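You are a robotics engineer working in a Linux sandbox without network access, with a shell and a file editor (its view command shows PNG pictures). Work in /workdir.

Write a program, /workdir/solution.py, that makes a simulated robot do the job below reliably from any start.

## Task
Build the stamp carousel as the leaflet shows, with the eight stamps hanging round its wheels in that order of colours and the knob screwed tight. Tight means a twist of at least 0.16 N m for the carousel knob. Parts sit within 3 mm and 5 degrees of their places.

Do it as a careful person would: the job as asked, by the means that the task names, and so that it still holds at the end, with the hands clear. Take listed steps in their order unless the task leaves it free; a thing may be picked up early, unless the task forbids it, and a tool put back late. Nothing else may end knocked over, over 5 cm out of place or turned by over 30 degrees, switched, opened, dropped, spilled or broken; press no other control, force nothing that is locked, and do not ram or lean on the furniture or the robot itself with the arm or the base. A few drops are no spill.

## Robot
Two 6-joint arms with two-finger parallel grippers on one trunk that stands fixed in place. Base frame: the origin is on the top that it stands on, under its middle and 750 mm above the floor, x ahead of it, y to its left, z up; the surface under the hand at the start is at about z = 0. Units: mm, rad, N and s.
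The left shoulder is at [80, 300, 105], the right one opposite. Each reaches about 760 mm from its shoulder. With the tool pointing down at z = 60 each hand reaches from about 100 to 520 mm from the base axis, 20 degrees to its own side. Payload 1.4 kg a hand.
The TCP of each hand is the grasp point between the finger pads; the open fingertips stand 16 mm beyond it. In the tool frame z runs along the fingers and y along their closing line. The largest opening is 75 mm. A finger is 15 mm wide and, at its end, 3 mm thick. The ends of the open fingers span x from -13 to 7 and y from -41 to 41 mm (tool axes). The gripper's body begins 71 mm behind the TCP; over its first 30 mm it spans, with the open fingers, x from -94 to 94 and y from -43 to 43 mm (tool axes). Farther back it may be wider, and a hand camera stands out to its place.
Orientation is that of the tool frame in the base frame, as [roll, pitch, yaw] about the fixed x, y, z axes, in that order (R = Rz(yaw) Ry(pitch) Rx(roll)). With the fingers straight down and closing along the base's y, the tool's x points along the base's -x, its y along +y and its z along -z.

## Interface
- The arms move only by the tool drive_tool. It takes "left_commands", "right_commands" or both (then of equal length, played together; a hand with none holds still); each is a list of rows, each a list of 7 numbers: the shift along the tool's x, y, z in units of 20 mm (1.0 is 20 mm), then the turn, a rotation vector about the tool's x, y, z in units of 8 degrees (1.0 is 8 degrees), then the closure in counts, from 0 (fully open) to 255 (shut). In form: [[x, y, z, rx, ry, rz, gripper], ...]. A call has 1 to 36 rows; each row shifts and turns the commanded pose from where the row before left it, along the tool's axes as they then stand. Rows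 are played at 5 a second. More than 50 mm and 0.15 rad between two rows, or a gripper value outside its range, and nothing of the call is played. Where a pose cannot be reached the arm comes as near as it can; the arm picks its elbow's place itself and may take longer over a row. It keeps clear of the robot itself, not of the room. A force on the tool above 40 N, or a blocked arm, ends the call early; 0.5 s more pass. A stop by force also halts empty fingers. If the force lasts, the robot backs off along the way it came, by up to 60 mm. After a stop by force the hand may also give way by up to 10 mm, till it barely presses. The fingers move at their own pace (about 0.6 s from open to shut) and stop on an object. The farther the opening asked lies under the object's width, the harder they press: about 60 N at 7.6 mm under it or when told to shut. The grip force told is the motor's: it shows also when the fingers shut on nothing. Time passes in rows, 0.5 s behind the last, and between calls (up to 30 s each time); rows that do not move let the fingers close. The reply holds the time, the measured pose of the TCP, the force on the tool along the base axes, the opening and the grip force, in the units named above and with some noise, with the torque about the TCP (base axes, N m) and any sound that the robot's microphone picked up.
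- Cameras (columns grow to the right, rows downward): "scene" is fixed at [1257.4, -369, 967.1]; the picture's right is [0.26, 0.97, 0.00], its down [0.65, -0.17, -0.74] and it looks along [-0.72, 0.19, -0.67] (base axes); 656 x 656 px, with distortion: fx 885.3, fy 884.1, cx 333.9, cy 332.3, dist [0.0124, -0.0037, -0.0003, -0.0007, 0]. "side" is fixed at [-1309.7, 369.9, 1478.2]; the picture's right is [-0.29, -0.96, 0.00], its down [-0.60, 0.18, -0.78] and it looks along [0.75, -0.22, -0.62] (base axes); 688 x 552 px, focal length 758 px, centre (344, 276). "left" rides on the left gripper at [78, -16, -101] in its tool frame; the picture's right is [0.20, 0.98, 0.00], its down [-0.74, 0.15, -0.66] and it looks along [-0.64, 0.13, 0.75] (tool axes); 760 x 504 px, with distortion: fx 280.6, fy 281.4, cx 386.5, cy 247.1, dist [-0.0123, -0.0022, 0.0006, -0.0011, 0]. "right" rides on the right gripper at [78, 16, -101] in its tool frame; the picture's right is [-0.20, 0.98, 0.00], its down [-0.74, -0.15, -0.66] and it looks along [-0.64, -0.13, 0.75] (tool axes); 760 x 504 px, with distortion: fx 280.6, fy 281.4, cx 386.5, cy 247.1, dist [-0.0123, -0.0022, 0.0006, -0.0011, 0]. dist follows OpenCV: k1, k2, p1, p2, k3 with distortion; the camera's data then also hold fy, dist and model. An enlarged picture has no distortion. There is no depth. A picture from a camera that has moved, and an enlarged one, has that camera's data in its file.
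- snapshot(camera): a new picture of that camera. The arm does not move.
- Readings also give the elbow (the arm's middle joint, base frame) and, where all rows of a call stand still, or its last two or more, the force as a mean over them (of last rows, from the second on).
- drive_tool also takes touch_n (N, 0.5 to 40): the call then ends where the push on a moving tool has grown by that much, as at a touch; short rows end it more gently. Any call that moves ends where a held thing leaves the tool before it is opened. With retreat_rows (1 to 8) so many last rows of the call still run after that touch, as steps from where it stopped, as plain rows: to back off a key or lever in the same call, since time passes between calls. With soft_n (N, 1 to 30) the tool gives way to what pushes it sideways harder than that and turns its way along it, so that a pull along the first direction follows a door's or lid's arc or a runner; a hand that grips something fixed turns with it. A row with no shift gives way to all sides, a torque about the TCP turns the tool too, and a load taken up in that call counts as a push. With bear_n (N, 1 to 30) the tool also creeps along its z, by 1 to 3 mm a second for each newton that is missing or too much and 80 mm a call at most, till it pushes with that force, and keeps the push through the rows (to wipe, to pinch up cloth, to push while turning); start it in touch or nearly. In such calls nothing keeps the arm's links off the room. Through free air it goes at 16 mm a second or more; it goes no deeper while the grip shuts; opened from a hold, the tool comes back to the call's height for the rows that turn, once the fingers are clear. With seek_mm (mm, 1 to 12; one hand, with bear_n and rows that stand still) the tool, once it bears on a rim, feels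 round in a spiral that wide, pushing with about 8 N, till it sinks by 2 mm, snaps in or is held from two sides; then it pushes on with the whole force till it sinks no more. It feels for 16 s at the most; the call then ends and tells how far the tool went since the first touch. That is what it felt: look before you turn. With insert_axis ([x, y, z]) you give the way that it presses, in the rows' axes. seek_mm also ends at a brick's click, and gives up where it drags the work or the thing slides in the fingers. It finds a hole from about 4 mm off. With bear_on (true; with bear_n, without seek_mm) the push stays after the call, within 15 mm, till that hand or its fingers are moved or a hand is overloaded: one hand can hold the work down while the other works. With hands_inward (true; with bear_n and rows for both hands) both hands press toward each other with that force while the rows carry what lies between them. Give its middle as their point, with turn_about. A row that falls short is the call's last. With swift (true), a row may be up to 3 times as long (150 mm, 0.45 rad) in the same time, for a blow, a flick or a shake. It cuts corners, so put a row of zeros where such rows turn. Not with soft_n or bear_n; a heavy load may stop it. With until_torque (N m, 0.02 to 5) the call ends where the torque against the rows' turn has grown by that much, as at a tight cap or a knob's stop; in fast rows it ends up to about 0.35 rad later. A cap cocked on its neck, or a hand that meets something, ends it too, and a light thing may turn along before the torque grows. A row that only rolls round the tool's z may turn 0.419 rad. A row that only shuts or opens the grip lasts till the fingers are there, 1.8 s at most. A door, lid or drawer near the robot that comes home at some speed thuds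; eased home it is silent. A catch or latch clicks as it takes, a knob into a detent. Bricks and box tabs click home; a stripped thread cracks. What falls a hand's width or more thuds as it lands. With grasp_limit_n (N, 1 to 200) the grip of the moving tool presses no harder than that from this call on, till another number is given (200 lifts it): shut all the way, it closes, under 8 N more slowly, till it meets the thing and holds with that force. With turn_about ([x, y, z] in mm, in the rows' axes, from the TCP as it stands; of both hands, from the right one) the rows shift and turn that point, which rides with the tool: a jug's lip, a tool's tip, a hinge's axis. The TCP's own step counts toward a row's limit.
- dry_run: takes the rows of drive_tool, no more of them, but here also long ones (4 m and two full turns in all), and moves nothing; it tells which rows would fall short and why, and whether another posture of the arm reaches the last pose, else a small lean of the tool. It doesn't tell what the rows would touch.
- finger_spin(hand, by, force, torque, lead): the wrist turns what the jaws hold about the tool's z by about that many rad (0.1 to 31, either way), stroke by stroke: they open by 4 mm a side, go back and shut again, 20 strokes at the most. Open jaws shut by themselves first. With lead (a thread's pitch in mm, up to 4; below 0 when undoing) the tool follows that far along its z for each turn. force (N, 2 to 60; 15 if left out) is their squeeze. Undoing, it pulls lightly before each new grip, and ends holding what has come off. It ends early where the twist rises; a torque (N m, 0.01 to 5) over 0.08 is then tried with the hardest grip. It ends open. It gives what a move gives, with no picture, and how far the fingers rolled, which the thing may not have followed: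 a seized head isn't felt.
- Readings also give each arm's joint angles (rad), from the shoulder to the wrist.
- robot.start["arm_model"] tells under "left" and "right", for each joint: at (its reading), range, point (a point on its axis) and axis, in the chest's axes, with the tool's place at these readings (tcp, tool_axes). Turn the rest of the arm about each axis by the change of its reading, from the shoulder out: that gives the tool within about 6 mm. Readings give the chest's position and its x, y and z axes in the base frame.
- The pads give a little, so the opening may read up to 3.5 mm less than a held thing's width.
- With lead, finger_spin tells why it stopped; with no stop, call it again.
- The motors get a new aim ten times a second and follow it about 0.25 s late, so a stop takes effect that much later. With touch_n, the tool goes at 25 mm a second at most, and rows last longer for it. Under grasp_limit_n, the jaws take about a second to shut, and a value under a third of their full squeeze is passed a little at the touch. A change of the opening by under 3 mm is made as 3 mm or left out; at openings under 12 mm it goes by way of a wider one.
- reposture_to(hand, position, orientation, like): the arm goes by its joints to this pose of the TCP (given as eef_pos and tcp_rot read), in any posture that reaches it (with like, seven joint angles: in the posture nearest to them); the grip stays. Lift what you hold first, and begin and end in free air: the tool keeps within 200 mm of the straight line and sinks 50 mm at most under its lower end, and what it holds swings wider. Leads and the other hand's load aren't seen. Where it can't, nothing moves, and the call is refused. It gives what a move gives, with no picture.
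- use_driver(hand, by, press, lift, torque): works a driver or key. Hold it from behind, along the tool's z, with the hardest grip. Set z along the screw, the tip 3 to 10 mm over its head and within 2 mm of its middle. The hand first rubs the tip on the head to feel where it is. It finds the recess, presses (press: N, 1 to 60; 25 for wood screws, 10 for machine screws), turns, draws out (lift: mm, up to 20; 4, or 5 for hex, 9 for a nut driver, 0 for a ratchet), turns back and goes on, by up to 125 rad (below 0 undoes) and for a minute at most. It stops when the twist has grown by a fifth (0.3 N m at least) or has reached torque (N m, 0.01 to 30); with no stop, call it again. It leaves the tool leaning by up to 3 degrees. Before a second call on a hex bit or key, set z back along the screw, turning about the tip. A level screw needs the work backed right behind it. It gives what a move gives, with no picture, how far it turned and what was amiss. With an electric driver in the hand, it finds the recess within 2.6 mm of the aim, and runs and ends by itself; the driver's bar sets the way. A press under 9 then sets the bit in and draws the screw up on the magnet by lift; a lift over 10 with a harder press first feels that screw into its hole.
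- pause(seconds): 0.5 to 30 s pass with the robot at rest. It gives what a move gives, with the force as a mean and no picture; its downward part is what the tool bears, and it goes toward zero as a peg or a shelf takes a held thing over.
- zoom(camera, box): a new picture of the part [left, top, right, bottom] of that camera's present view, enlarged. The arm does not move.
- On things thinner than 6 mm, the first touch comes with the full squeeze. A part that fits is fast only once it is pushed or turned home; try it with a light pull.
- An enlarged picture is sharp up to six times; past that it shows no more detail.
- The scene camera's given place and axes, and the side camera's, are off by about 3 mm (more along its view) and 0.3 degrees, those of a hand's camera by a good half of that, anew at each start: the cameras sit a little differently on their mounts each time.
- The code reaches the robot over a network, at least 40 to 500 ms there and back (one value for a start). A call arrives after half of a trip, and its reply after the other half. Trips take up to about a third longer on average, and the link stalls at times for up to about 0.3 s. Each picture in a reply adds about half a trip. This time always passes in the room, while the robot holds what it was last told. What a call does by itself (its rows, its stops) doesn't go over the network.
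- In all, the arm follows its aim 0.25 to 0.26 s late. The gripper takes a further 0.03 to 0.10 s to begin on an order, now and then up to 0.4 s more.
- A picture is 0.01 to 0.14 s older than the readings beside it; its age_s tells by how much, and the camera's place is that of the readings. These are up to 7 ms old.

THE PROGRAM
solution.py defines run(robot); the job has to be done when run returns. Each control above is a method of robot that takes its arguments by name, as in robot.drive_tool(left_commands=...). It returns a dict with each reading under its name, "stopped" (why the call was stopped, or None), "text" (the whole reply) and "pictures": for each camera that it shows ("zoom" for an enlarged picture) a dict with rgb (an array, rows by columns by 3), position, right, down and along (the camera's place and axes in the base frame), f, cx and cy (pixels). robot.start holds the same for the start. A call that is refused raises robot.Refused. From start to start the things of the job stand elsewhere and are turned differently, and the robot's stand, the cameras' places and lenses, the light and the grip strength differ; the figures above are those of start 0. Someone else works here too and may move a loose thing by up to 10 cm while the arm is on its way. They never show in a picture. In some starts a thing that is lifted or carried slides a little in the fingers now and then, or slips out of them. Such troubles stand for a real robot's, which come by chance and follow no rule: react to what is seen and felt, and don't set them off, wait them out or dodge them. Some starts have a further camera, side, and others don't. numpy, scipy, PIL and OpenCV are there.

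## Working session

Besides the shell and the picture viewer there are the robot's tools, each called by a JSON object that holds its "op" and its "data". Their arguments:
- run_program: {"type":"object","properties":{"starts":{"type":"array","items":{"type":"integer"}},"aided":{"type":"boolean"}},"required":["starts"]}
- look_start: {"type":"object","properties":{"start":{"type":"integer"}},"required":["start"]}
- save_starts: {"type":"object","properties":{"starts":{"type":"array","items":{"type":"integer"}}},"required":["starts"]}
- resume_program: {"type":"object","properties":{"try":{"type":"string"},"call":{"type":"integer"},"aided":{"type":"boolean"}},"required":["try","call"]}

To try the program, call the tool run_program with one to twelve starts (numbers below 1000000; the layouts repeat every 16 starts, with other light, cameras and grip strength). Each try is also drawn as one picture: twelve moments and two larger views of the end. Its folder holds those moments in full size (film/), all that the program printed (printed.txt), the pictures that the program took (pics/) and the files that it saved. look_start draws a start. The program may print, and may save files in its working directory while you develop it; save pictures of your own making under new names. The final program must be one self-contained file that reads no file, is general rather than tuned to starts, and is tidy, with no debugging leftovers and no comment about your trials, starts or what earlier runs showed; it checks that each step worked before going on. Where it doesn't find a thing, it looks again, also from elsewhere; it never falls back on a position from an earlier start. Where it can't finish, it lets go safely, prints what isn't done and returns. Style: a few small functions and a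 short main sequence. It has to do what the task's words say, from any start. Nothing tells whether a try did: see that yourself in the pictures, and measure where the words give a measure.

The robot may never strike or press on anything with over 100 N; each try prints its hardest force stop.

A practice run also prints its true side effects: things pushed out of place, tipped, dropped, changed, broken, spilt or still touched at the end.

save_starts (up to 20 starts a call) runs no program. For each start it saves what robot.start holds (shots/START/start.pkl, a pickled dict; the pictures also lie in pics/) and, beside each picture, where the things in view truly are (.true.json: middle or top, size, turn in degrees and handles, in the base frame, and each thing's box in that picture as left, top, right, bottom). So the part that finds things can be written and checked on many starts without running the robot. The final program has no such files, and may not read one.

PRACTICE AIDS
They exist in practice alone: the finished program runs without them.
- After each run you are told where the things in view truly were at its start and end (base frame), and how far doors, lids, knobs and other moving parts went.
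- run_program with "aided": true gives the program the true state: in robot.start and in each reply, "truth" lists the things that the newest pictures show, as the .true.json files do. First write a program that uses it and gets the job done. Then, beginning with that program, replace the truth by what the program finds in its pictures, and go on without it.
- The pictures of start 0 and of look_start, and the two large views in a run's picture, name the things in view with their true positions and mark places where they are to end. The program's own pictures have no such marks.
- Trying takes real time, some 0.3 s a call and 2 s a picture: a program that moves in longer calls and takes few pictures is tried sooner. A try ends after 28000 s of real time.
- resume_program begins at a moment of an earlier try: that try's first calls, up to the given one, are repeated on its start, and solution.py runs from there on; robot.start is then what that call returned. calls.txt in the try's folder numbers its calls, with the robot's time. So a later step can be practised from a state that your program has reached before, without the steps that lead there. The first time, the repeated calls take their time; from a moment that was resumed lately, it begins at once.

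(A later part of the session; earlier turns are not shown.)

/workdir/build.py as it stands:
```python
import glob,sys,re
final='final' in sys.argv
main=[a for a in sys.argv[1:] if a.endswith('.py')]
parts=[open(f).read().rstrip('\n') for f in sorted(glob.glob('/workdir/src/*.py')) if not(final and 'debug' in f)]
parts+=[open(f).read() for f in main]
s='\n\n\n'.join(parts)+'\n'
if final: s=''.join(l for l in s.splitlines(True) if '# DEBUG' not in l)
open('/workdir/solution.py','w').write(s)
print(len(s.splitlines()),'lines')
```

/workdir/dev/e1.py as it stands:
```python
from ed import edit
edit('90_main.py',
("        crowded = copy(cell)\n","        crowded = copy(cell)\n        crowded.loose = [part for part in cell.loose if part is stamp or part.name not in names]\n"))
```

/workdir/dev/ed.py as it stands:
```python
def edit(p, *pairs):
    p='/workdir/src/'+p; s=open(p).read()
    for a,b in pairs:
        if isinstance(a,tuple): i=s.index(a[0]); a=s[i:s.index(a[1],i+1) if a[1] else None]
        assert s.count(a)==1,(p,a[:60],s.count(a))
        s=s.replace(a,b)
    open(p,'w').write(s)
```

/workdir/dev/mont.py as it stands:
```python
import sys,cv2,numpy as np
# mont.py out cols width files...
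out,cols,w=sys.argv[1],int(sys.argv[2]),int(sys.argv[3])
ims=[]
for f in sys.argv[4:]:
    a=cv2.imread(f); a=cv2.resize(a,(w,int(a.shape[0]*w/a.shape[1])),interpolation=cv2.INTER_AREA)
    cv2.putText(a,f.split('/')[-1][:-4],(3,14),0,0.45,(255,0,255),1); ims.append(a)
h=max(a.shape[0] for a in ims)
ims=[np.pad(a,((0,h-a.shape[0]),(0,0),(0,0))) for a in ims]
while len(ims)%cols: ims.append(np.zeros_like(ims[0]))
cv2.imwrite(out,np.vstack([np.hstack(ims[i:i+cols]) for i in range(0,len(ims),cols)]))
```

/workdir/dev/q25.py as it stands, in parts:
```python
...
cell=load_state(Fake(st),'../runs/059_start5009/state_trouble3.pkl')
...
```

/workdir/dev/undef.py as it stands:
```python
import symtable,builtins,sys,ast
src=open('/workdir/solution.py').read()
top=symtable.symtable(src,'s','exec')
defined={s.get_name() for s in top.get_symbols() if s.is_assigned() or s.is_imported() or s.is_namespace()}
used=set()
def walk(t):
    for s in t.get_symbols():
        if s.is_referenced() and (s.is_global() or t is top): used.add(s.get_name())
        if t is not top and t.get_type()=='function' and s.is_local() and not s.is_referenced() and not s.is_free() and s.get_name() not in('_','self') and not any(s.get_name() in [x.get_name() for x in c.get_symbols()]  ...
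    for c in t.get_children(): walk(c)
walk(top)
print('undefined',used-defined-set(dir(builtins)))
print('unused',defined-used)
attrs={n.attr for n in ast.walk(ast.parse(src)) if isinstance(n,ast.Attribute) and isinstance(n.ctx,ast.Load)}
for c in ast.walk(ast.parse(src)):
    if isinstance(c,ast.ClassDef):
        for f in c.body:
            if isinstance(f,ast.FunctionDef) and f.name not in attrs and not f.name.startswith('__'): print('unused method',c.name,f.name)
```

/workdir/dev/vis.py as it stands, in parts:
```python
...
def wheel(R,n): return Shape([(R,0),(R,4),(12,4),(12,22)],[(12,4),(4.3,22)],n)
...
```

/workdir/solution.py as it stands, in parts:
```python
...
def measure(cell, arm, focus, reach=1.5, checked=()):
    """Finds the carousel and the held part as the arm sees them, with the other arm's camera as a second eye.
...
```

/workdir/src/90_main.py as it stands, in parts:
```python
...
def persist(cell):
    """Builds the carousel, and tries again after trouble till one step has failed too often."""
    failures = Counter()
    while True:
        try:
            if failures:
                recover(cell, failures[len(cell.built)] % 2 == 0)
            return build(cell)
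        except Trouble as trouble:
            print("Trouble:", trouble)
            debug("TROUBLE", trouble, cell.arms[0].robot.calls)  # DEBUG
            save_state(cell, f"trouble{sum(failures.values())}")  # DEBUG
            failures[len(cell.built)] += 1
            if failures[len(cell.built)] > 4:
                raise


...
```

```bash
cd /workdir && sed -n '141,147p;210,215p' runs/065_start8007/calls.txt | cut -c1-260; sed -n 110,123p runs/065_start8007/debug.txt | cut -c1-250; grep -n "found large" runs/065_start8007/debug.txt; ls runs/065_start8007/dbg | grep -E "spot|load" | tr '\n' ' '; grep -l "slipped\|left the tool" runs/0[4-6]*/debug.txt | while read f; do echo $f $(grep -B14 "^TROUBLE.*\(slipped\|left the tool\)" $f | grep -E "^plan" | cut -d' ' -f2-5 | tr '\n' ';'); done
```

```text
141 266.1 s drive_tool
142 266.5 s zoom
143 269.4 s drive_tool
144 271.0 s drive_tool
145 272.8 s drive_tool
146 277.8 s drive_tool
147 279.5 s drive_tool
210 418.9 s drive_tool
211 419.2 s zoom
212 422.0 s drive_tool
213 423.6 s drive_tool
214 425.5 s drive_tool
215 427.3 s drive_tool
plan large wheel 14.18 left (17, 24) 25.0 350.0 False
route left 1 72.71
route left 1 68.34
   outline points 342
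spot left [0.98] [-0.45  0.91  2.04] in hand [ 2.83  0.53 91.08] [0.94]
route left 1 82.94
  crept 2 2 [0.28 0.67 0.36]
   outline points 413
spot left [0.96] [-0.75 -2.24  1.19] in hand [ 1.6  -1.72 44.14] [1.]
  crept 5 5 [-0.08 -0.22 -0.09]
   outline points 469
spot left [0.94] [-0.38  0.02 -1.13] in hand [ 3.27 -0.41 14.42] [0.]
gripped left 22.6 24 22.0 off [ 0.18  0.1  -0.07]
stopped left [ 0.17 -0.3   0.05 -0.11  0.5   0.25] ['time: 272.8', "left joints allow a turn about the tool's z of: [1.92, -2.269]", 'stopped in row 3 (left hand): the held thing left the tool; the commanded pose is now the measured one']
44:found large wheel [387.75 185.02  16.18] [ 0. -0.  1.] 0.96
161:found large wheel [382.86 185.    16.33] [ 0. -0.  1.] 0.97
220:found large wheel [377.09 187.71  17.38] [ 0. -0.  1.] 0.98
291:found large wheel [378.17 188.36  15.31] [0. 0. 1.] 0.96
023_spot.jpg 024_spot.jpg 025_spot.jpg 026_load.jpg 033_load.jpg 044_spot.jpg 045_spot.jpg 046_spot.jpg 063_spot.jpg 064_spot.jpg 065_spot.jpg 082_spot.jpg 083_spot.jpg 084_spot.jpg 085_load.jpg 092_load.jpg 107_spot.jpg 108_spot.jpg 109_spot.jpg 110_load.jpg 119_spot.jpg 120_spot.jpg 121_spot.jpg 122_load.jpg 133_spot.jpg 134_spot.jpg 135_spot.jpg 136_load.jpg runs/040_start26/debug.txt blue 94.59 left (9,;
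runs/040_start3/debug.txt white 17.63 right (59,;
runs/040_start44/debug.txt
runs/047_start2008/debug.txt blue 17.08 left (59,;
runs/047_start2010/debug.txt black 18.7 left (59,;black 78.87 left (9,;
runs/047_start2018/debug.txt yellow 16.61 left (59,;
runs/047_start2023/debug.txt large wheel 14.2 left;
runs/048_start2010/debug.txt
runs/055_start4005/debug.txt large wheel 14.95 left;
runs/055_start4014/debug.txt yellow 16.79 left (59,;
runs/059_start5008/debug.txt
runs/059_start5009/debug.txt yellow 16.8 left (59,;yellow 31.6 left (9,;
runs/059_start5011/debug.txt blue 17.98 left (59,;
runs/059_start5014/debug.txt large wheel 13.91 left;red 17.94 right (59,;orange 16.51 right (59,;
runs/059_start5019/debug.txt blue 17.87 left (59,;
runs/063_start6010/debug.txt large wheel 14.33 left;
runs/065_start8004/debug.txt green 15.32 right (59,;
runs/065_start8007/debug.txt large wheel 14.18 left;large wheel 13.45 left;
```

```bash
cd /workdir && python3 dev/mont.py /tmp/m.png 3 560 runs/065_start8007/dbg/046_spot.jpg runs/065_start8007/dbg/065_spot.jpg runs/065_start8007/dbg/084_spot.jpg runs/065_start8007/dbg/085_load.jpg runs/065_start8007/dbg/109_spot.jpg runs/065_start8007/dbg/110_load.jpg; for r in 047_start2023 055_start4005 059_start5014 063_start6010; do echo $r; grep -m1 -B4 "^TROUBLE.*\(slipped\|left the tool\)" runs/$r/debug.txt | cut -c1-200; done
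```

```text
047_start2023
load left 0.89 [-0.33  1.22  0.01] [-0.52 -0.45 -0.68]
route left 2 43.0
SOUND 130 heard: thud
stopped left [-22.19  32.57 -45.56  15.45   0.17   1.87] ['time: 246.6', "left joints allow a turn about the tool's z of: [2.269, -2.094]", 'heard: thud', 'stopped in row 3 (left hand): the held thing
TROUBLE the left arm was stopped: the part slipped out of its fingers 130
055_start4005
  crept 5 5 [-0.26 -0.6  -0.58]
spot left [0.92] [-0.04  0.26 -0.18] in hand [ 3.59 -0.7  12.82] [0.76 0.78 0.86]
gripped left 22.1 24 21.1 off [-1.38 -0.23 -0.85]
stopped left [-0.16 -0.1  -3.49  3.78 -0.17 -0.46] ['time: 244.5', "left joints allow a turn about the tool's z of: [2.967, -1.571]", 'stopped in row 1 (left hand): the held thing left the tool; the c
TROUBLE the left arm was stopped: the part slipped out of its fingers 122
059_start5014
spot left [0.93] [ 0.33  0.01 -0.04] in hand [ 3.78  0.32 13.71] [0.78 0.8  0.  ]
gripped left 22.2 24 24.8 off [-0.5  -0.39  0.18]
SOUND 139 heard: thud
stopped left [-0.09  0.8  -0.06 -0.19  0.02 -0.01] ['time: 276.5', "left joints allow a turn about the tool's z of: [2.967, -1.745]", 'heard: thud', 'stopped in row 6 (left hand): the held thing left 
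TROUBLE the left arm was stopped: the part slipped out of its fingers 139
063_start6010
   outline points 506
spot left [0.97] [-0.06 -0.13  0.05] in hand [ 3.1   0.23 12.36] [0. 0.]
gripped left 23.0 24 24.4 off [-0.59 -0.18 -1.84]
stopped left [-0.66 -2.68 -7.43  9.77 -0.34 -0.59] ['time: 222.0', "left joints allow a turn about the tool's z of: [2.443, -1.745]", 'stopped in row 3 (left hand): the held thing left the tool; the c
TROUBLE the left arm was stopped: stopped in row 3 (left hand): the held thing left the tool; the commanded pose is now the measured one 133
```

View /tmp/m.png

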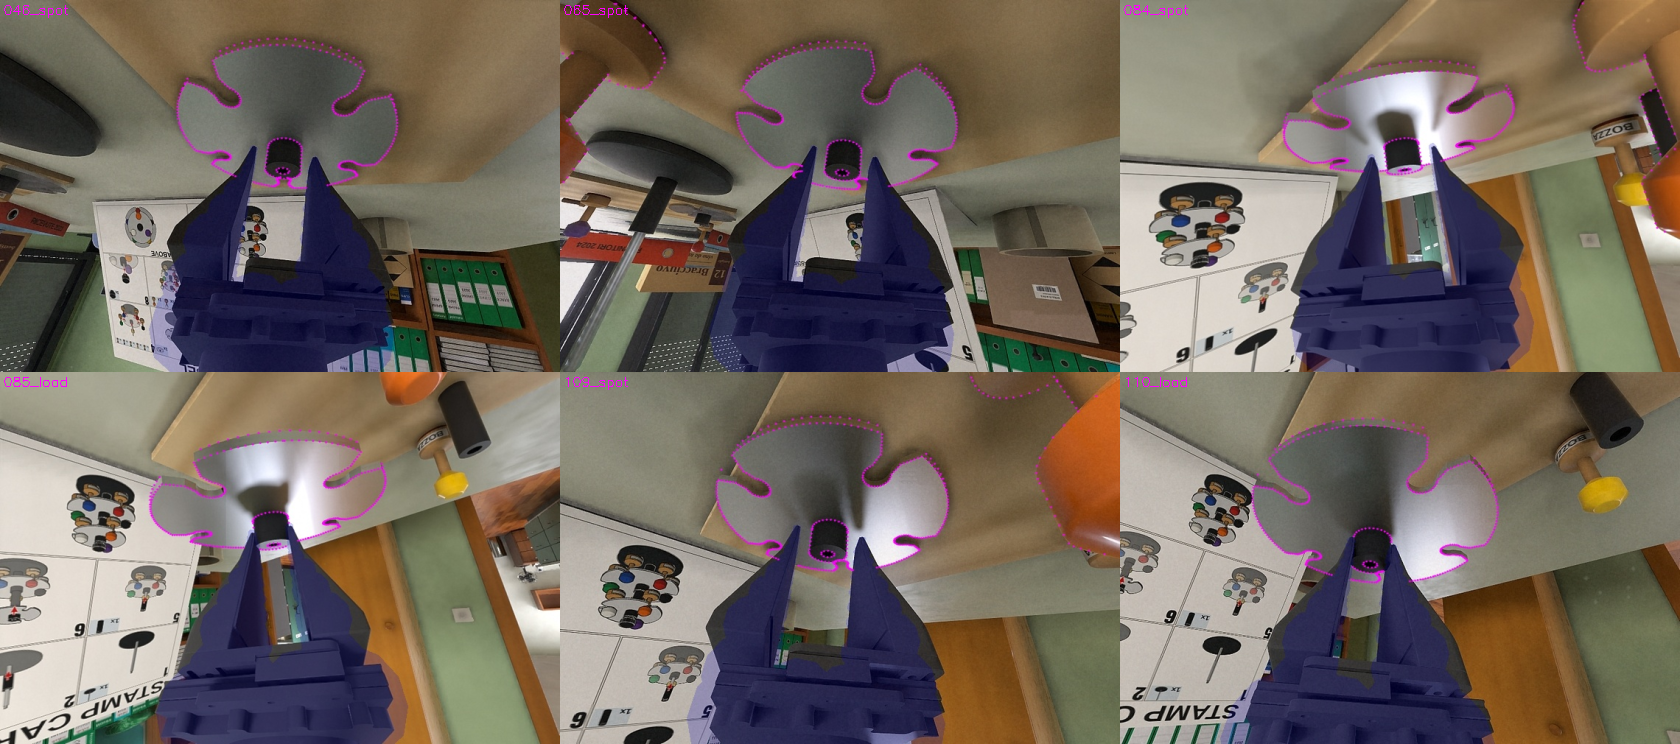

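```bash
cd /workdir; python3 - <<'EOF'
import sys; sys.path.insert(0,'dev')
from ed import edit
edit('90_main.py',('if failures[len(cell.built)] > 4:','if failures[len(cell.built)] > 6:'))
EOF
ls runs/065_start8007/ runs/065_start8007/film | tr '\n' ' '; ls runs/065_start8007/pics | head -8
```

```text
runs/065_start8007/: calls.txt dbg debug.txt film film.png pics printed.txt solution.py state_01.pkl state_02.pkl state_03.pkl state_04.pkl state_05.pkl state_trouble0.pkl state_trouble1.pkl state_trouble2.pkl state_trouble3.pkl state_trouble4.pkl  runs/065_start8007/film: 00_0s.png 01_26s.png 02_64s.png 03_99s.png 04_166s.png 05_209s.png 06_296s.png 07_374s.png 08_483s.png 09_620s.png 10_891s.png 11_1007s.png 000_left.json
000_left.png
000_right.json
000_right.png
000_scene.json
000_scene.png
000_side.json
000_side.png
```

View /workdir/runs/063_start7014/film.png

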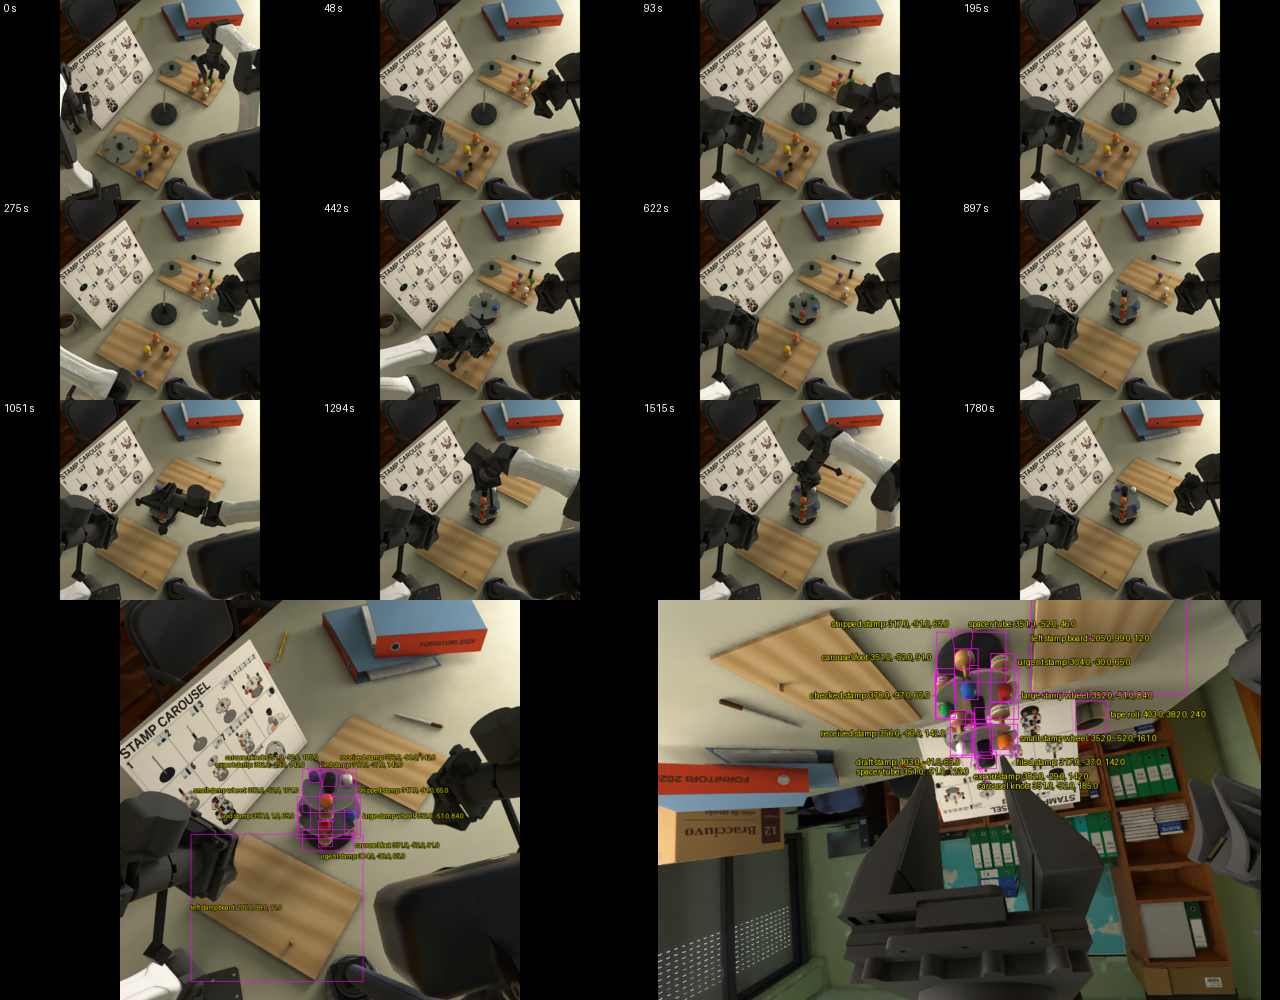

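```bash
cd /workdir && cp -r src /tmp/src_066 && python3 build.py final && python3 dev/undef.py | tail -2 && awk 'length>120' solution.py | wc -l && grep -n -i -E "debug|open\(|pickle|truth" solution.py | head
```

```text
2096 lines
undefined set()
unused {'run'}
0
```

{"op": "run_program", "data": {"starts": [9008,9009,9010,9011,9012,9013,9014,9015]}}

```text
start 9008: the program ran to its end; ended at 1630 s after 1307 calls; force stops 0; side effects: none; picture: runs/066_start9008/film.png
truly, at the start (base frame, mm): carousel foot middle [353.0, -38.0, 91.0], turned -147.0 degrees; spacer tube middle [177.0, -24.0, 36.0], turned -154.0 degrees; large stamp wheel middle [253.0, 201.0, 19.0], turned -135.0 degrees; urgent stamp middle [462.0, -249.0, 43.0], turned -43.0 degrees; shipped stamp middle [136.0, 45.0, 43.0], turned 147.0 degrees; checked stamp middle [466.0, -341.0, 43.0], turned -43.0 degrees; draft stamp middle [178.0, 85.0, 43.0], turned 43.0 degrees; void stamp middle [51.0, -68.0, 14.0], turned -56.0 degrees; spacer tube middle [636.0, -227.0, 36.0], turned 31.0 degrees; small stamp wheel middle [571.0, -123.0, 19.0], turned 132.0 degrees; filed stamp middle [141.0, -47.0, 43.0], turned -38.0 degrees; received stamp middle [418.0, -297.0, 43.0], turned -43.0 degrees; export stamp middle [510.0, -293.0, 43.0], turned -43.0 degrees; carousel knob middle [620.0, -268.0, 20.0], turned 60.0 degrees; tape roll middle [403.0, 382.0, 24.0], turned -135.0 degrees; right stamp board middle [541.0, -260.0, 12.0], turned -43.0 degrees
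truly, at the end (base frame, mm): carousel foot middle [352.0, -39.0, 91.0], turned -148.0 degrees; spacer tube middle [352.0, -39.0, 123.0], turned -123.0 degrees; large stamp wheel middle [352.0, -40.0, 84.0], turned 172.0 degrees; urgent stamp middle [402.0, -30.0, 65.0], turned -53.0 degrees; shipped stamp middle [359.0, 12.0, 65.0], turned 166.0 degrees; checked stamp middle [305.0, -17.0, 65.0], turned 23.0 degrees; draft stamp middle [315.0, -78.0, 65.0], turned 12.0 degrees; void stamp middle [376.0, -85.0, 65.0], turned 95.0 degrees; spacer tube middle [352.0, -40.0, 46.0], turned 68.0 degrees; small stamp wheel middle [351.0, -39.0, 161.0], turned 103.0 degrees; filed stamp middle [389.0, -31.0, 142.0], turned -57.0 degrees; received stamp middle [326.0, -11.0, 142.0], turned 54.0 degrees; export stamp middle [340.0, -76.0, 142.0], turned -6.0 degrees; carousel knob middle [352.0, -39.0, 185.0], turned 91.0 degrees; left stamp board middle [205.0, 99.0, 12.0], turned -45.0 degrees; tape roll middle [403.0, 382.0, 24.0], turned -135.0 degrees
Trouble: a part is not where it was
The carousel is built and its knob is tight.

start 9009: the program ran to its end; ended at 1675 s after 1193 calls; force stops 0; side effects: none; picture: runs/066_start9009/film.png
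truly, at the start (base frame, mm): carousel foot middle [324.0, -73.0, 91.0], turned -48.0 degrees; spacer tube middle [106.0, 92.0, 36.0], turned -45.0 degrees; large stamp wheel middle [253.0, 147.0, 19.0], turned -45.0 degrees; urgent stamp middle [440.0, -272.0, 43.0], turned -34.0 degrees; shipped stamp middle [62.0, 126.0, 35.0], turned -119.0 degrees; checked stamp middle [458.0, -362.0, 43.0], turned -34.0 degrees; draft stamp middle [107.0, 1.0, 43.0], turned -103.0 degrees; void stamp middle [103.0, -105.0, 14.0], turned 134.0 degrees; spacer tube middle [626.0, -272.0, 36.0], turned -65.0 degrees; small stamp wheel middle [536.0, -199.0, 19.0], turned -34.0 degrees; filed stamp middle [191.0, 59.0, 43.0], turned -89.0 degrees; received stamp middle [404.0, -326.0, 43.0], turned -34.0 degrees; export stamp middle [494.0, -308.0, 43.0], turned -34.0 degrees; carousel knob middle [665.0, -227.0, 20.0], turned 142.0 degrees; tape roll middle [403.0, 382.0, 24.0], turned -135.0 degrees; right stamp board middle [519.0, -270.0, 12.0], turned -34.0 degrees
truly, at the end (base frame, mm): carousel foot middle [325.0, -74.0, 91.0], turned -49.0 degrees; spacer tube middle [325.0, -74.0, 46.0], turned -86.0 degrees; large stamp wheel middle [326.0, -73.0, 84.0], turned -94.0 degrees; urgent stamp middle [273.0, -70.0, 65.0], turned 22.0 degrees; shipped stamp middle [305.0, -122.0, 65.0], turned 169.0 degrees; checked stamp middle [365.0, -107.0, 65.0], turned 84.0 degrees; draft stamp middle [369.0, -46.0, 65.0], turned -80.0 degrees; void stamp middle [313.0, -23.0, 65.0], turned -7.0 degrees; spacer tube middle [325.0, -73.0, 123.0], turned -53.0 degrees; small stamp wheel middle [325.0, -73.0, 161.0], turned 26.0 degrees; filed stamp middle [286.0, -70.0, 142.0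], turned -128.0 degrees; received stamp middle [342.0, -108.0, 142.0], turned 55.0 degrees; export stamp middle [347.0, -42.0, 142.0], turned 13.0 degrees; carousel knob middle [325.0, -74.0, 185.0], turned 165.0 degrees; left stamp board middle [205.0, 99.0, 12.0], turned -45.0 degrees; tape roll middle [403.0, 382.0, 24.0], turned -135.0 degrees
The carousel is built and its knob is tight.

start 9010: the program ran to its end; ended at 1543 s after 1305 calls; force stops 0; side effects: none; picture: runs/066_start9010/film.png
truly, at the start (base frame, mm): carousel foot middle [371.0, -48.0, 91.0], turned -47.0 degrees; spacer tube middle [82.0, 131.0, 28.0], turned 122.0 degrees; large stamp wheel middle [313.0, 123.0, 19.0], turned 135.0 degrees; urgent stamp middle [443.0, -225.0, 43.0], turned -41.0 degrees; shipped stamp middle [173.0, -25.0, 43.0], turned -45.0 degrees; checked stamp middle [450.0, -316.0, 43.0], turned -41.0 degrees; draft stamp middle [173.0, 67.0, 43.0], turned -45.0 degrees; void stamp middle [109.0, 68.0, 43.0], turned -62.0 degrees; spacer tube middle [645.0, -92.0, 8.0], turned -39.0 degrees; small stamp wheel middle [547.0, -164.0, 19.0], turned -41.0 degrees; filed stamp middle [214.0, 6.0, 43.0], turned -112.0 degrees; received stamp middle [400.0, -274.0, 43.0], turned -41.0 degrees; export stamp middle [492.0, -267.0, 43.0], turned -41.0 degrees; carousel knob middle [704.0, -240.0, 12.0], turned -129.0 degrees; tape roll middle [403.0, 382.0, 24.0], turned -135.0 degrees; right stamp board middle [521.0, -233.0, 12.0], turned -41.0 degrees
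truly, at the end (base frame, mm): carousel foot middle [371.0, -49.0, 91.0], turned -47.0 degrees; spacer tube middle [371.0, -49.0, 46.0], turned 52.0 degrees; large stamp wheel middle [371.0, -49.0, 84.0], turned 93.0 degrees; urgent stamp middle [331.0, -82.0, 65.0], turned -17.0 degrees; shipped stamp middle [390.0, -97.0, 65.0], turned -80.0 degrees; checked stamp middle [423.0, -46.0, 65.0], turned -53.0 degrees; draft stamp middle [384.0, 1.0, 65.0], turned -27.0 degrees; void stamp middle [327.0, -21.0, 65.0], turned -21.0 degrees; spacer tube middle [371.0, -49.0, 123.0], turned -110.0 degrees; small stamp wheel middle [371.0, -49.0, 161.0], turned -49.0 degrees; filed stamp middle [341.0, -74.0, 142.0], turned -128.0 degrees; received stamp middle [407.0, -61.0, 142.0], turned -30.0 degrees; export stamp middle [363.0, -12.0, 142.0], turned 10.0 degrees; carousel knob middle [371.0, -49.0, 185.0], turned -95.0 degrees; left stamp board middle [205.0, 99.0, 12.0], turned -45.0 degrees; tape roll middle [403.0, 382.0, 24.0], turned -135.0 degrees
The carousel is built and its knob is tight.

start 9011: the program ran to its end; ended at 1677 s after 1262 calls; force stops 0; side effects: none; picture: runs/066_start9011/film.png
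truly, at the start (base frame, mm): carousel foot middle [339.0, -49.0, 91.0], turned -143.0 degrees; spacer tube middle [141.0, 8.0, 36.0], turned 114.0 degrees; large stamp wheel middle [253.0, 147.0, 19.0], turned -45.0 degrees; urgent stamp middle [455.0, -228.0, 43.0], turned -44.0 degrees; shipped stamp middle [173.0, -25.0, 43.0], turned -45.0 degrees; checked stamp middle [456.0, -320.0, 43.0], turned -44.0 degrees; draft stamp middle [62.0, 145.0, 35.0], turned -60.0 degrees; void stamp middle [163.0, 89.0, 43.0], turned 83.0 degrees; spacer tube middle [527.0, -340.0, 36.0], turned -44.0 degrees; small stamp wheel middle [599.0, -131.0, 19.0], turned 41.0 degrees; filed stamp middle [219.0, 21.0, 43.0], turned -45.0 degrees; received stamp middle [409.0, -274.0, 43.0], turned -44.0 degrees; export stamp middle [655.0, -234.0, 43.0], turned -9.0 degrees; carousel knob middle [595.0, -280.0, 20.0], turned -44.0 degrees; tape roll middle [403.0, 382.0, 24.0], turned -135.0 degrees; right stamp board middle [533.0, -241.0, 12.0], turned -44.0 degrees
truly, at the end (base frame, mm): carousel foot middle [339.0, -50.0, 91.0], turned -144.0 degrees; spacer tube middle [339.0, -50.0, 123.0], turned 57.0 degrees; large stamp wheel middle [340.0, -50.0, 84.0], turned -66.0 degrees; urgent stamp middle [390.0, -60.0, 65.0], turned 17.0 degrees; shipped stamp middle [365.0, -5.0, 65.0], turned -18.0 degrees; checked stamp middle [304.0, -12.0, 65.0], turned -53.0 degrees; draft stamp middle [292.0, -71.0, 65.0], turned -122.0 degrees; void stamp middle [345.0, -102.0, 65.0], turned 40.0 degrees; spacer tube middle [339.0, -50.0, 46.0], turned 37.0 degrees; small stamp wheel middle [339.0, -50.0, 161.0], turned 78.0 degrees; filed stamp middle [377.0, -58.0, 142.0], turned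 -91.0 degrees; received stamp middle [327.0, -14.0, 142.0], turned 29.0 degrees; export stamp middle [313.0, -79.0, 142.0], turned 14.0 degrees; carousel knob middle [339.0, -50.0, 185.0], turned -13.0 degrees; left stamp board middle [205.0, 99.0, 12.0], turned -45.0 degrees; tape roll middle [403.0, 382.0, 24.0], turned -135.0 degrees
Trouble: the left arm was stopped: the part slipped out of its fingers
The carousel is built and its knob is tight.

start 9012: the program ran to its end; ended at 2150 s after 1293 calls; force stops 0; side effects: none; picture: runs/066_start9012/film.png
truly, at the start (base frame, mm): carousel foot middle [271.0, 133.0, 91.0], turned -177.0 degrees; spacer tube middle [254.0, 459.0, 28.0], turned 148.0 degrees; large stamp wheel middle [421.0, 320.0, 19.0], turned 7.0 degrees; urgent stamp middle [284.0, -68.0, 43.0], turned -93.0 degrees; shipped stamp middle [186.0, 279.0, 43.0], turned 16.0 degrees; checked stamp middle [215.0, -129.0, 43.0], turned -93.0 degrees; draft stamp middle [265.0, 256.0, 43.0], turned 72.0 degrees; void stamp middle [315.0, 291.0, 43.0], turned 85.0 degrees; spacer tube middle [246.0, -196.0, 36.0], turned -93.0 degrees; small stamp wheel middle [415.0, -69.0, 19.0], turned -6.0 degrees; filed stamp middle [219.0, 331.0, 43.0], turned -101.0 degrees; received stamp middle [219.0, -64.0, 43.0], turned -93.0 degrees; export stamp middle [430.0, -213.0, 43.0], turned -25.0 degrees; carousel knob middle [373.0, -274.0, 12.0], turned 74.0 degrees; left stamp board middle [315.0, 325.0, 12.0], turned -90.0 degrees; ballpoint pen middle [271.0, -320.0, 4.0], turned -172.0 degrees
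truly, at the end (base frame, mm): carousel foot middle [270.0, 133.0, 91.0], turned -177.0 degrees; spacer tube middle [270.0, 133.0, 123.0], turned 64.0 degrees; large stamp wheel middle [271.0, 133.0, 84.0], turned -13.0 degrees; urgent stamp middle [249.0, 182.0, 65.0], turned -100.0 degrees; shipped stamp middle [219.0, 128.0, 65.0], turned -6.0 degrees; checked stamp middle [259.0, 82.0, 65.0], turned -55.0 degrees; draft stamp middle [315.0, 106.0, 65.0], turned 50.0 degrees; void stamp middle [310.0, 167.0, 65.0], turned 8.0 degrees; spacer tube middle [271.0, 133.0, 46.0], turned -96.0 degrees; small stamp wheel middle [271.0, 134.0, 161.0], turned -37.0 degrees; filed stamp middle [256.0, 168.0, 142.0], turned -179.0 degrees; received stamp middle [248.0, 103.0, 142.0], turned -81.0 degrees; export stamp middle [309.0, 129.0, 142.0], turned 4.0 degrees; carousel knob middle [270.0, 133.0, 185.0], turned 123.0 degrees; left stamp board middle [315.0, 325.0, 12.0], turned -90.0 degrees; right stamp board middle [325.0, -135.0, 12.0], turned -93.0 degrees
truly, parts that move: file cover turns from 0 (shut) to 178 (open) degrees: -0 at the start, -0 to -0 on the way, -0 at the end
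The carousel is built and its knob is tight.

start 9013: the program ran to its end; ended at 1865 s after 1314 calls; force stops 0; side effects: none; picture: runs/066_start9013/film.png
truly, at the start (base frame, mm): carousel foot middle [376.0, -35.0, 91.0], turned -135.0 degrees; spacer tube middle [201.0, 75.0, 36.0], turned -89.0 degrees; large stamp wheel middle [238.0, 172.0, 19.0], turned -36.0 degrees; urgent stamp middle [432.0, -222.0, 43.0], turned -45.0 degrees; shipped stamp middle [187.0, -11.0, 43.0], turned -36.0 degrees; checked stamp middle [641.0, -203.0, 43.0], turned 127.0 degrees; draft stamp middle [225.0, 24.0, 43.0], turned 12.0 degrees; void stamp middle [151.0, 80.0, 43.0], turned 59.0 degrees; spacer tube middle [504.0, -334.0, 36.0], turned -45.0 degrees; small stamp wheel middle [540.0, -169.0, 19.0], turned -45.0 degrees; filed stamp middle [97.0, -83.0, 14.0], turned -31.0 degrees; received stamp middle [387.0, -268.0, 43.0], turned -45.0 degrees; export stamp middle [712.0, -249.0, 35.0], turned -50.0 degrees; carousel knob middle [572.0, -275.0, 20.0], turned -45.0 degrees; tape roll middle [403.0, 382.0, 24.0], turned -135.0 degrees; right stamp board middle [510.0, -235.0, 12.0], turned -45.0 degrees
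truly, at the end (base frame, mm): carousel foot middle [376.0, -35.0, 91.0], turned -135.0 degrees; spacer tube middle [377.0, -35.0, 123.0], turned -123.0 degrees; large stamp wheel middle [377.0, -35.0, 84.0], turned -74.0 degrees; urgent stamp middle [326.0, -49.0, 65.0], turned -30.0 degrees; shipped stamp middle [374.0, -87.0, 65.0], turned -81.0 degrees; checked stamp middle [425.0, -53.0, 65.0], turned 171.0 degrees; draft stamp middle [409.0, 7.0, 65.0], turned 18.0 degrees; void stamp middle [347.0, 8.0, 65.0], turned 66.0 degrees; spacer tube middle [376.0, -35.0, 46.0], turned -5.0 degrees; small stamp wheel middle [377.0, -35.0, 161.0], turned -75.0 degrees; filed stamp middle [340.0, -45.0, 142.0], turned -138.0 degrees; received stamp middle [404.0, -62.0, 142.0], turned -69.0 degrees; export stamp middle [386.0, 2.0, 142.0], turned -3.0 degrees; carousel knob middle [376.0, -35.0, 185.0], turned 13.0 degrees; left stamp board middle [198.0, 117.0, 12.0], turned -36.0 degrees; tape roll middle [403.0, 382.0, 24.0], turned -135.0 degrees
The carousel is built and its knob is tight.

start 9014: the program ran to its end; ended at 1740 s after 1269 calls; force stops 0; side effects: none; picture: runs/066_start9014/film.png
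truly, at the start (base frame, mm): carousel foot middle [351.0, -51.0, 91.0], turned -57.0 degrees; spacer tube middle [112.0, 69.0, 36.0], turned -108.0 degrees; large stamp wheel middle [235.0, 173.0, 19.0], turned -37.0 degrees; urgent stamp middle [440.0, -224.0, 43.0], turned -49.0 degrees; shipped stamp middle [89.0, 116.0, 43.0], turned -91.0 degrees; checked stamp middle [434.0, -316.0, 43.0], turned -49.0 degrees; draft stamp middle [173.0, 67.0, 43.0], turned -45.0 degrees; void stamp middle [154.0, -4.0, 43.0], turned 127.0 degrees; spacer tube middle [502.0, -342.0, 36.0], turned -49.0 degrees; small stamp wheel middle [615.0, -166.0, 19.0], turned -140.0 degrees; filed stamp middle [219.0, 21.0, 43.0], turned -45.0 degrees; received stamp middle [391.0, -266.0, 43.0], turned -49.0 degrees; export stamp middle [483.0, -273.0, 43.0], turned -49.0 degrees; carousel knob middle [666.0, -312.0, 12.0], turned -117.0 degrees; right stamp board middle [517.0, -244.0, 12.0], turned -49.0 degrees; tape roll middle [403.0, 382.0, 24.0], turned -135.0 degrees
truly, at the end (base frame, mm): carousel foot middle [351.0, -52.0, 91.0], turned -57.0 degrees; spacer tube middle [351.0, -52.0, 46.0], turned -153.0 degrees; large stamp wheel middle [352.0, -51.0, 84.0], turned -75.0 degrees; urgent stamp middle [301.0, -65.0, 65.0], turned -19.0 degrees; shipped stamp middle [349.0, -103.0, 65.0], turned -172.0 degrees; checked stamp middle [400.0, -70.0, 65.0], turned 12.0 degrees; draft stamp middle [384.0, -11.0, 65.0], turned -47.0 degrees; void stamp middle [323.0, -8.0, 65.0], turned 134.0 degrees; spacer tube middle [351.0, -51.0, 123.0], turned -10.0 degrees; small stamp wheel middle [352.0, -51.0, 161.0], turned -75.0 degrees; filed stamp middle [313.0, -61.0,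 142.0], turned -64.0 degrees; received stamp middle [378.0, -78.0, 142.0], turned -62.0 degrees; export stamp middle [361.0, -15.0, 142.0], turned -14.0 degrees; carousel knob middle [351.0, -52.0, 185.0], turned 37.0 degrees; left stamp board middle [205.0, 99.0, 12.0], turned -45.0 degrees; tape roll middle [403.0, 382.0, 24.0], turned -135.0 degrees
The carousel is built and its knob is tight.

start 9015: the program ran to its end; ended at 1564 s after 1253 calls; force stops 0; side effects: none; picture: runs/066_start9015/film.png
truly, at the start (base frame, mm): carousel foot middle [313.0, -4.0, 91.0], turned -94.0 degrees; spacer tube middle [241.0, 269.0, 36.0], turned 99.0 degrees; large stamp wheel middle [388.0, 184.0, 19.0], turned 2.0 degrees; urgent stamp middle [437.0, -314.0, 43.0], turned -133.0 degrees; shipped stamp middle [205.0, 160.0, 43.0], turned -90.0 degrees; checked stamp middle [193.0, -268.0, 43.0], turned -80.0 degrees; draft stamp middle [255.0, 318.0, 43.0], turned 26.0 degrees; void stamp middle [85.0, 167.0, 14.0], turned 78.0 degrees; spacer tube middle [391.0, -307.0, 36.0], turned 17.0 degrees; small stamp wheel middle [398.0, -189.0, 19.0], turned -148.0 degrees; filed stamp middle [270.0, 160.0, 43.0], turned -90.0 degrees; received stamp middle [181.0, -204.0, 43.0], turned -80.0 degrees; export stamp middle [257.0, -256.0, 43.0], turned -80.0 degrees; carousel knob middle [329.0, -316.0, 20.0], turned -80.0 degrees; left stamp board middle [315.0, 225.0, 12.0], turned -90.0 degrees; right stamp board middle [301.0, -248.0, 12.0], turned -80.0 degrees
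truly, at the end (base frame, mm): carousel foot middle [313.0, -4.0, 91.0], turned -94.0 degrees; spacer tube middle [313.0, -5.0, 123.0], turned 81.0 degrees; large stamp wheel middle [314.0, -4.0, 84.0], turned -22.0 degrees; urgent stamp middle [294.0, -54.0, 65.0], turned -80.0 degrees; shipped stamp middle [354.0, -38.0, 65.0], turned -96.0 degrees; checked stamp middle [359.0, 24.0, 65.0], turned -91.0 degrees; draft stamp middle [301.0, 46.0, 65.0], turned -82.0 degrees; void stamp middle [262.0, -1.0, 65.0], turned 115.0 degrees; spacer tube middle [313.0, -5.0, 46.0], turned 64.0 degrees; small stamp wheel middle [314.0, -5.0, 161.0], turned -142.0 degrees; filed stamp middle [299.0, -41.0, 142.0], turned -101.0 degrees; received stamp middle [352.0, 1.0, 142.0], turned -25.0 degrees; export stamp middle [290.0, 26.0, 142.0], turned -62.0 degrees; carousel knob middle [313.0, -4.0, 185.0], turned -12.0 degrees; right stamp board middle [301.0, -248.0, 12.0], turned -80.0 degrees; left stamp board middle [315.0, 225.0, 12.0], turned -90.0 degrees
The carousel is built and its knob is tight.
```

```bash
cd /workdir && ls runs/066_start9012 runs/066_start9012/film | tr '\n' ' '; cat > dev/endcheck.py <<'EOF'
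import sys,numpy as np
# foot, large wheel(xy,yaw), red,blue,green,yellow,black, small wheel(xy,yaw), orange,white,purple
def check(name,foot,lw,low,sw,up):
    out=[]
    for (x,y,yaw),st,R in ((lw,low,52),(sw,up,38)):
        n=len(st); v=np.array(st,float)-[x,y]; a=np.degrees(np.arctan2(v[:,1],v[:,0]))
        steps=np.diff(np.r_[a,a[0]])%360
        a0=np.degrees(np.angle(np.mean(np.exp(1j*np.radians(a-np.arange(n)*360/n)))))
        ideal=R*np.c_[np.cos(np.radians(a0+np.arange(n)*360/n)),np.sin(np.radians(a0+np.arange(n)*360/n))]
        out.append(f"ccw steps {steps.round().astype(int)} worst off {np.linalg.norm(v-ideal,axis=1).max():.1f} mm, wheel off axis {np.hypot(x-foot[0],y-foot[1]):.1f} first at {a0:.0f}")
    print(name,' | '.join(out))
EOF
cat > /tmp/e.py <<'EOF'
import sys; sys.path.insert(0,'/workdir/dev')
from endcheck import check
check(9008,(352,-39),(352,-40,172),[(402,-30),(359,12),(305,-17),(315,-78),(376,-85)],(351,-39,103),[(389,-31),(326,-11),(340,-76)])
check(9009,(325,-74),(326,-73,-94),[(273,-70),(305,-122),(365,-107),(369,-46),(313,-23)],(325,-73,26),[(286,-70),(342,-108),(347,-42)])
check(9010,(371,-49),(371,-49,93),[(331,-82),(390,-97),(423,-46),(384,1),(327,-21)],(371,-49,-49),[(341,-74),(407,-61),(363,-12)])
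check(9011,(339,-50),(340,-50,-66),[(390,-60),(365,-5),(304,-12),(292,-71),(345,-102)],(339,-50,78),[(377,-58),(327,-14),(313,-79)])
check(9012,(270,133),(271,133,-13),[(249,182),(219,128),(259,82),(315,106),(310,167)],(271,134,-37),[(256,168),(248,103),(309,129)])
check(9013,(376,-35),(377,-35,-74),[(326,-49),(374,-87),(425,-53),(409,7),(347,8)],(377,-35,-75),[(340,-45),(404,-62),(386,2)])
check(9014,(351,-52),(352,-51,-75),[(301,-65),(349,-103),(400,-70),(384,-11),(323,-8)],(352,-51,-75),[(313,-61),(378,-78),(361,-15)])
check(9015,(313,-4),(314,-4,-22),[(294,-54),(354,-38),(359,24),(301,46),(262,-1)],(314,-5,-142),[(299,-41),(352,1),(290,26)])
EOF
python3 /tmp/e.py; for s in 9008 9009 9010 9011 9012 9013 9014 9015; do ls runs/066_start$s/pics/*zoom*.png | tail -2; done > /tmp/l.txt; head -3 /tmp/l.txt; python3 dev/mont.py /tmp/m.png 4 440 $(cat /tmp/l.txt)
```

```text
runs/066_start9012: calls.txt film film.png pics printed.txt solution.py  runs/066_start9012/film: 00_0s.png 01_56s.png 02_108s.png 03_188s.png 04_319s.png 05_510s.png 06_786s.png 07_967s.png 08_1196s.png 09_1470s.png 10_1812s.png 11_2150s.png 9008 ccw steps [71 72 72 72 73] worst off 1.4 mm, wheel off axis 1.0 first at 10 | ccw steps [120 122 118] worst off 0.9 mm, wheel off axis 1.0 first at 12
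9009 ccw steps [70 72 73 72 72] worst off 1.6 mm, wheel off axis 1.4 first at 176 | ccw steps [120 119 121] worst off 1.1 mm, wheel off axis 1.0 first at 175
9010 ccw steps [72 72 72 72 72] worst off 0.4 mm, wheel off axis 0.0 first at -141 | ccw steps [122 121 118] worst off 1.4 mm, wheel off axis 0.0 first at -139
9011 ccw steps [72 73 70 72 73] worst off 1.0 mm, wheel off axis 1.0 first at -12 | ccw steps [120 120 120] worst off 1.0 mm, wheel off axis 0.0 first at -12
9012 ccw steps [71 71 72 73 73] worst off 1.9 mm, wheel off axis 1.0 first at 113 | ccw steps [120 119 121] worst off 0.9 mm, wheel off axis 1.4 first at 113
9013 ccw steps [71 73 73 72 70] worst off 1.1 mm, wheel off axis 1.0 first at -164 | ccw steps [120 121 119] worst off 0.6 mm, wheel off axis 1.0 first at -165
9014 ccw steps [71 72 73 73 71] worst off 0.9 mm, wheel off axis 1.4 first at -165 | ccw steps [120 122 118] worst off 2.3 mm, wheel off axis 1.4 first at -165
9015 ccw steps [71 72 73 72 72] worst off 1.9 mm, wheel off axis 1.0 first at -112 | ccw steps [122 119 120] worst off 1.2 mm, wheel off axis 1.4 first at -112
runs/066_start9008/pics/987_zoom.png
runs/066_start9008/pics/988_zoom.png
runs/066_start9009/pics/990_zoom.png
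```

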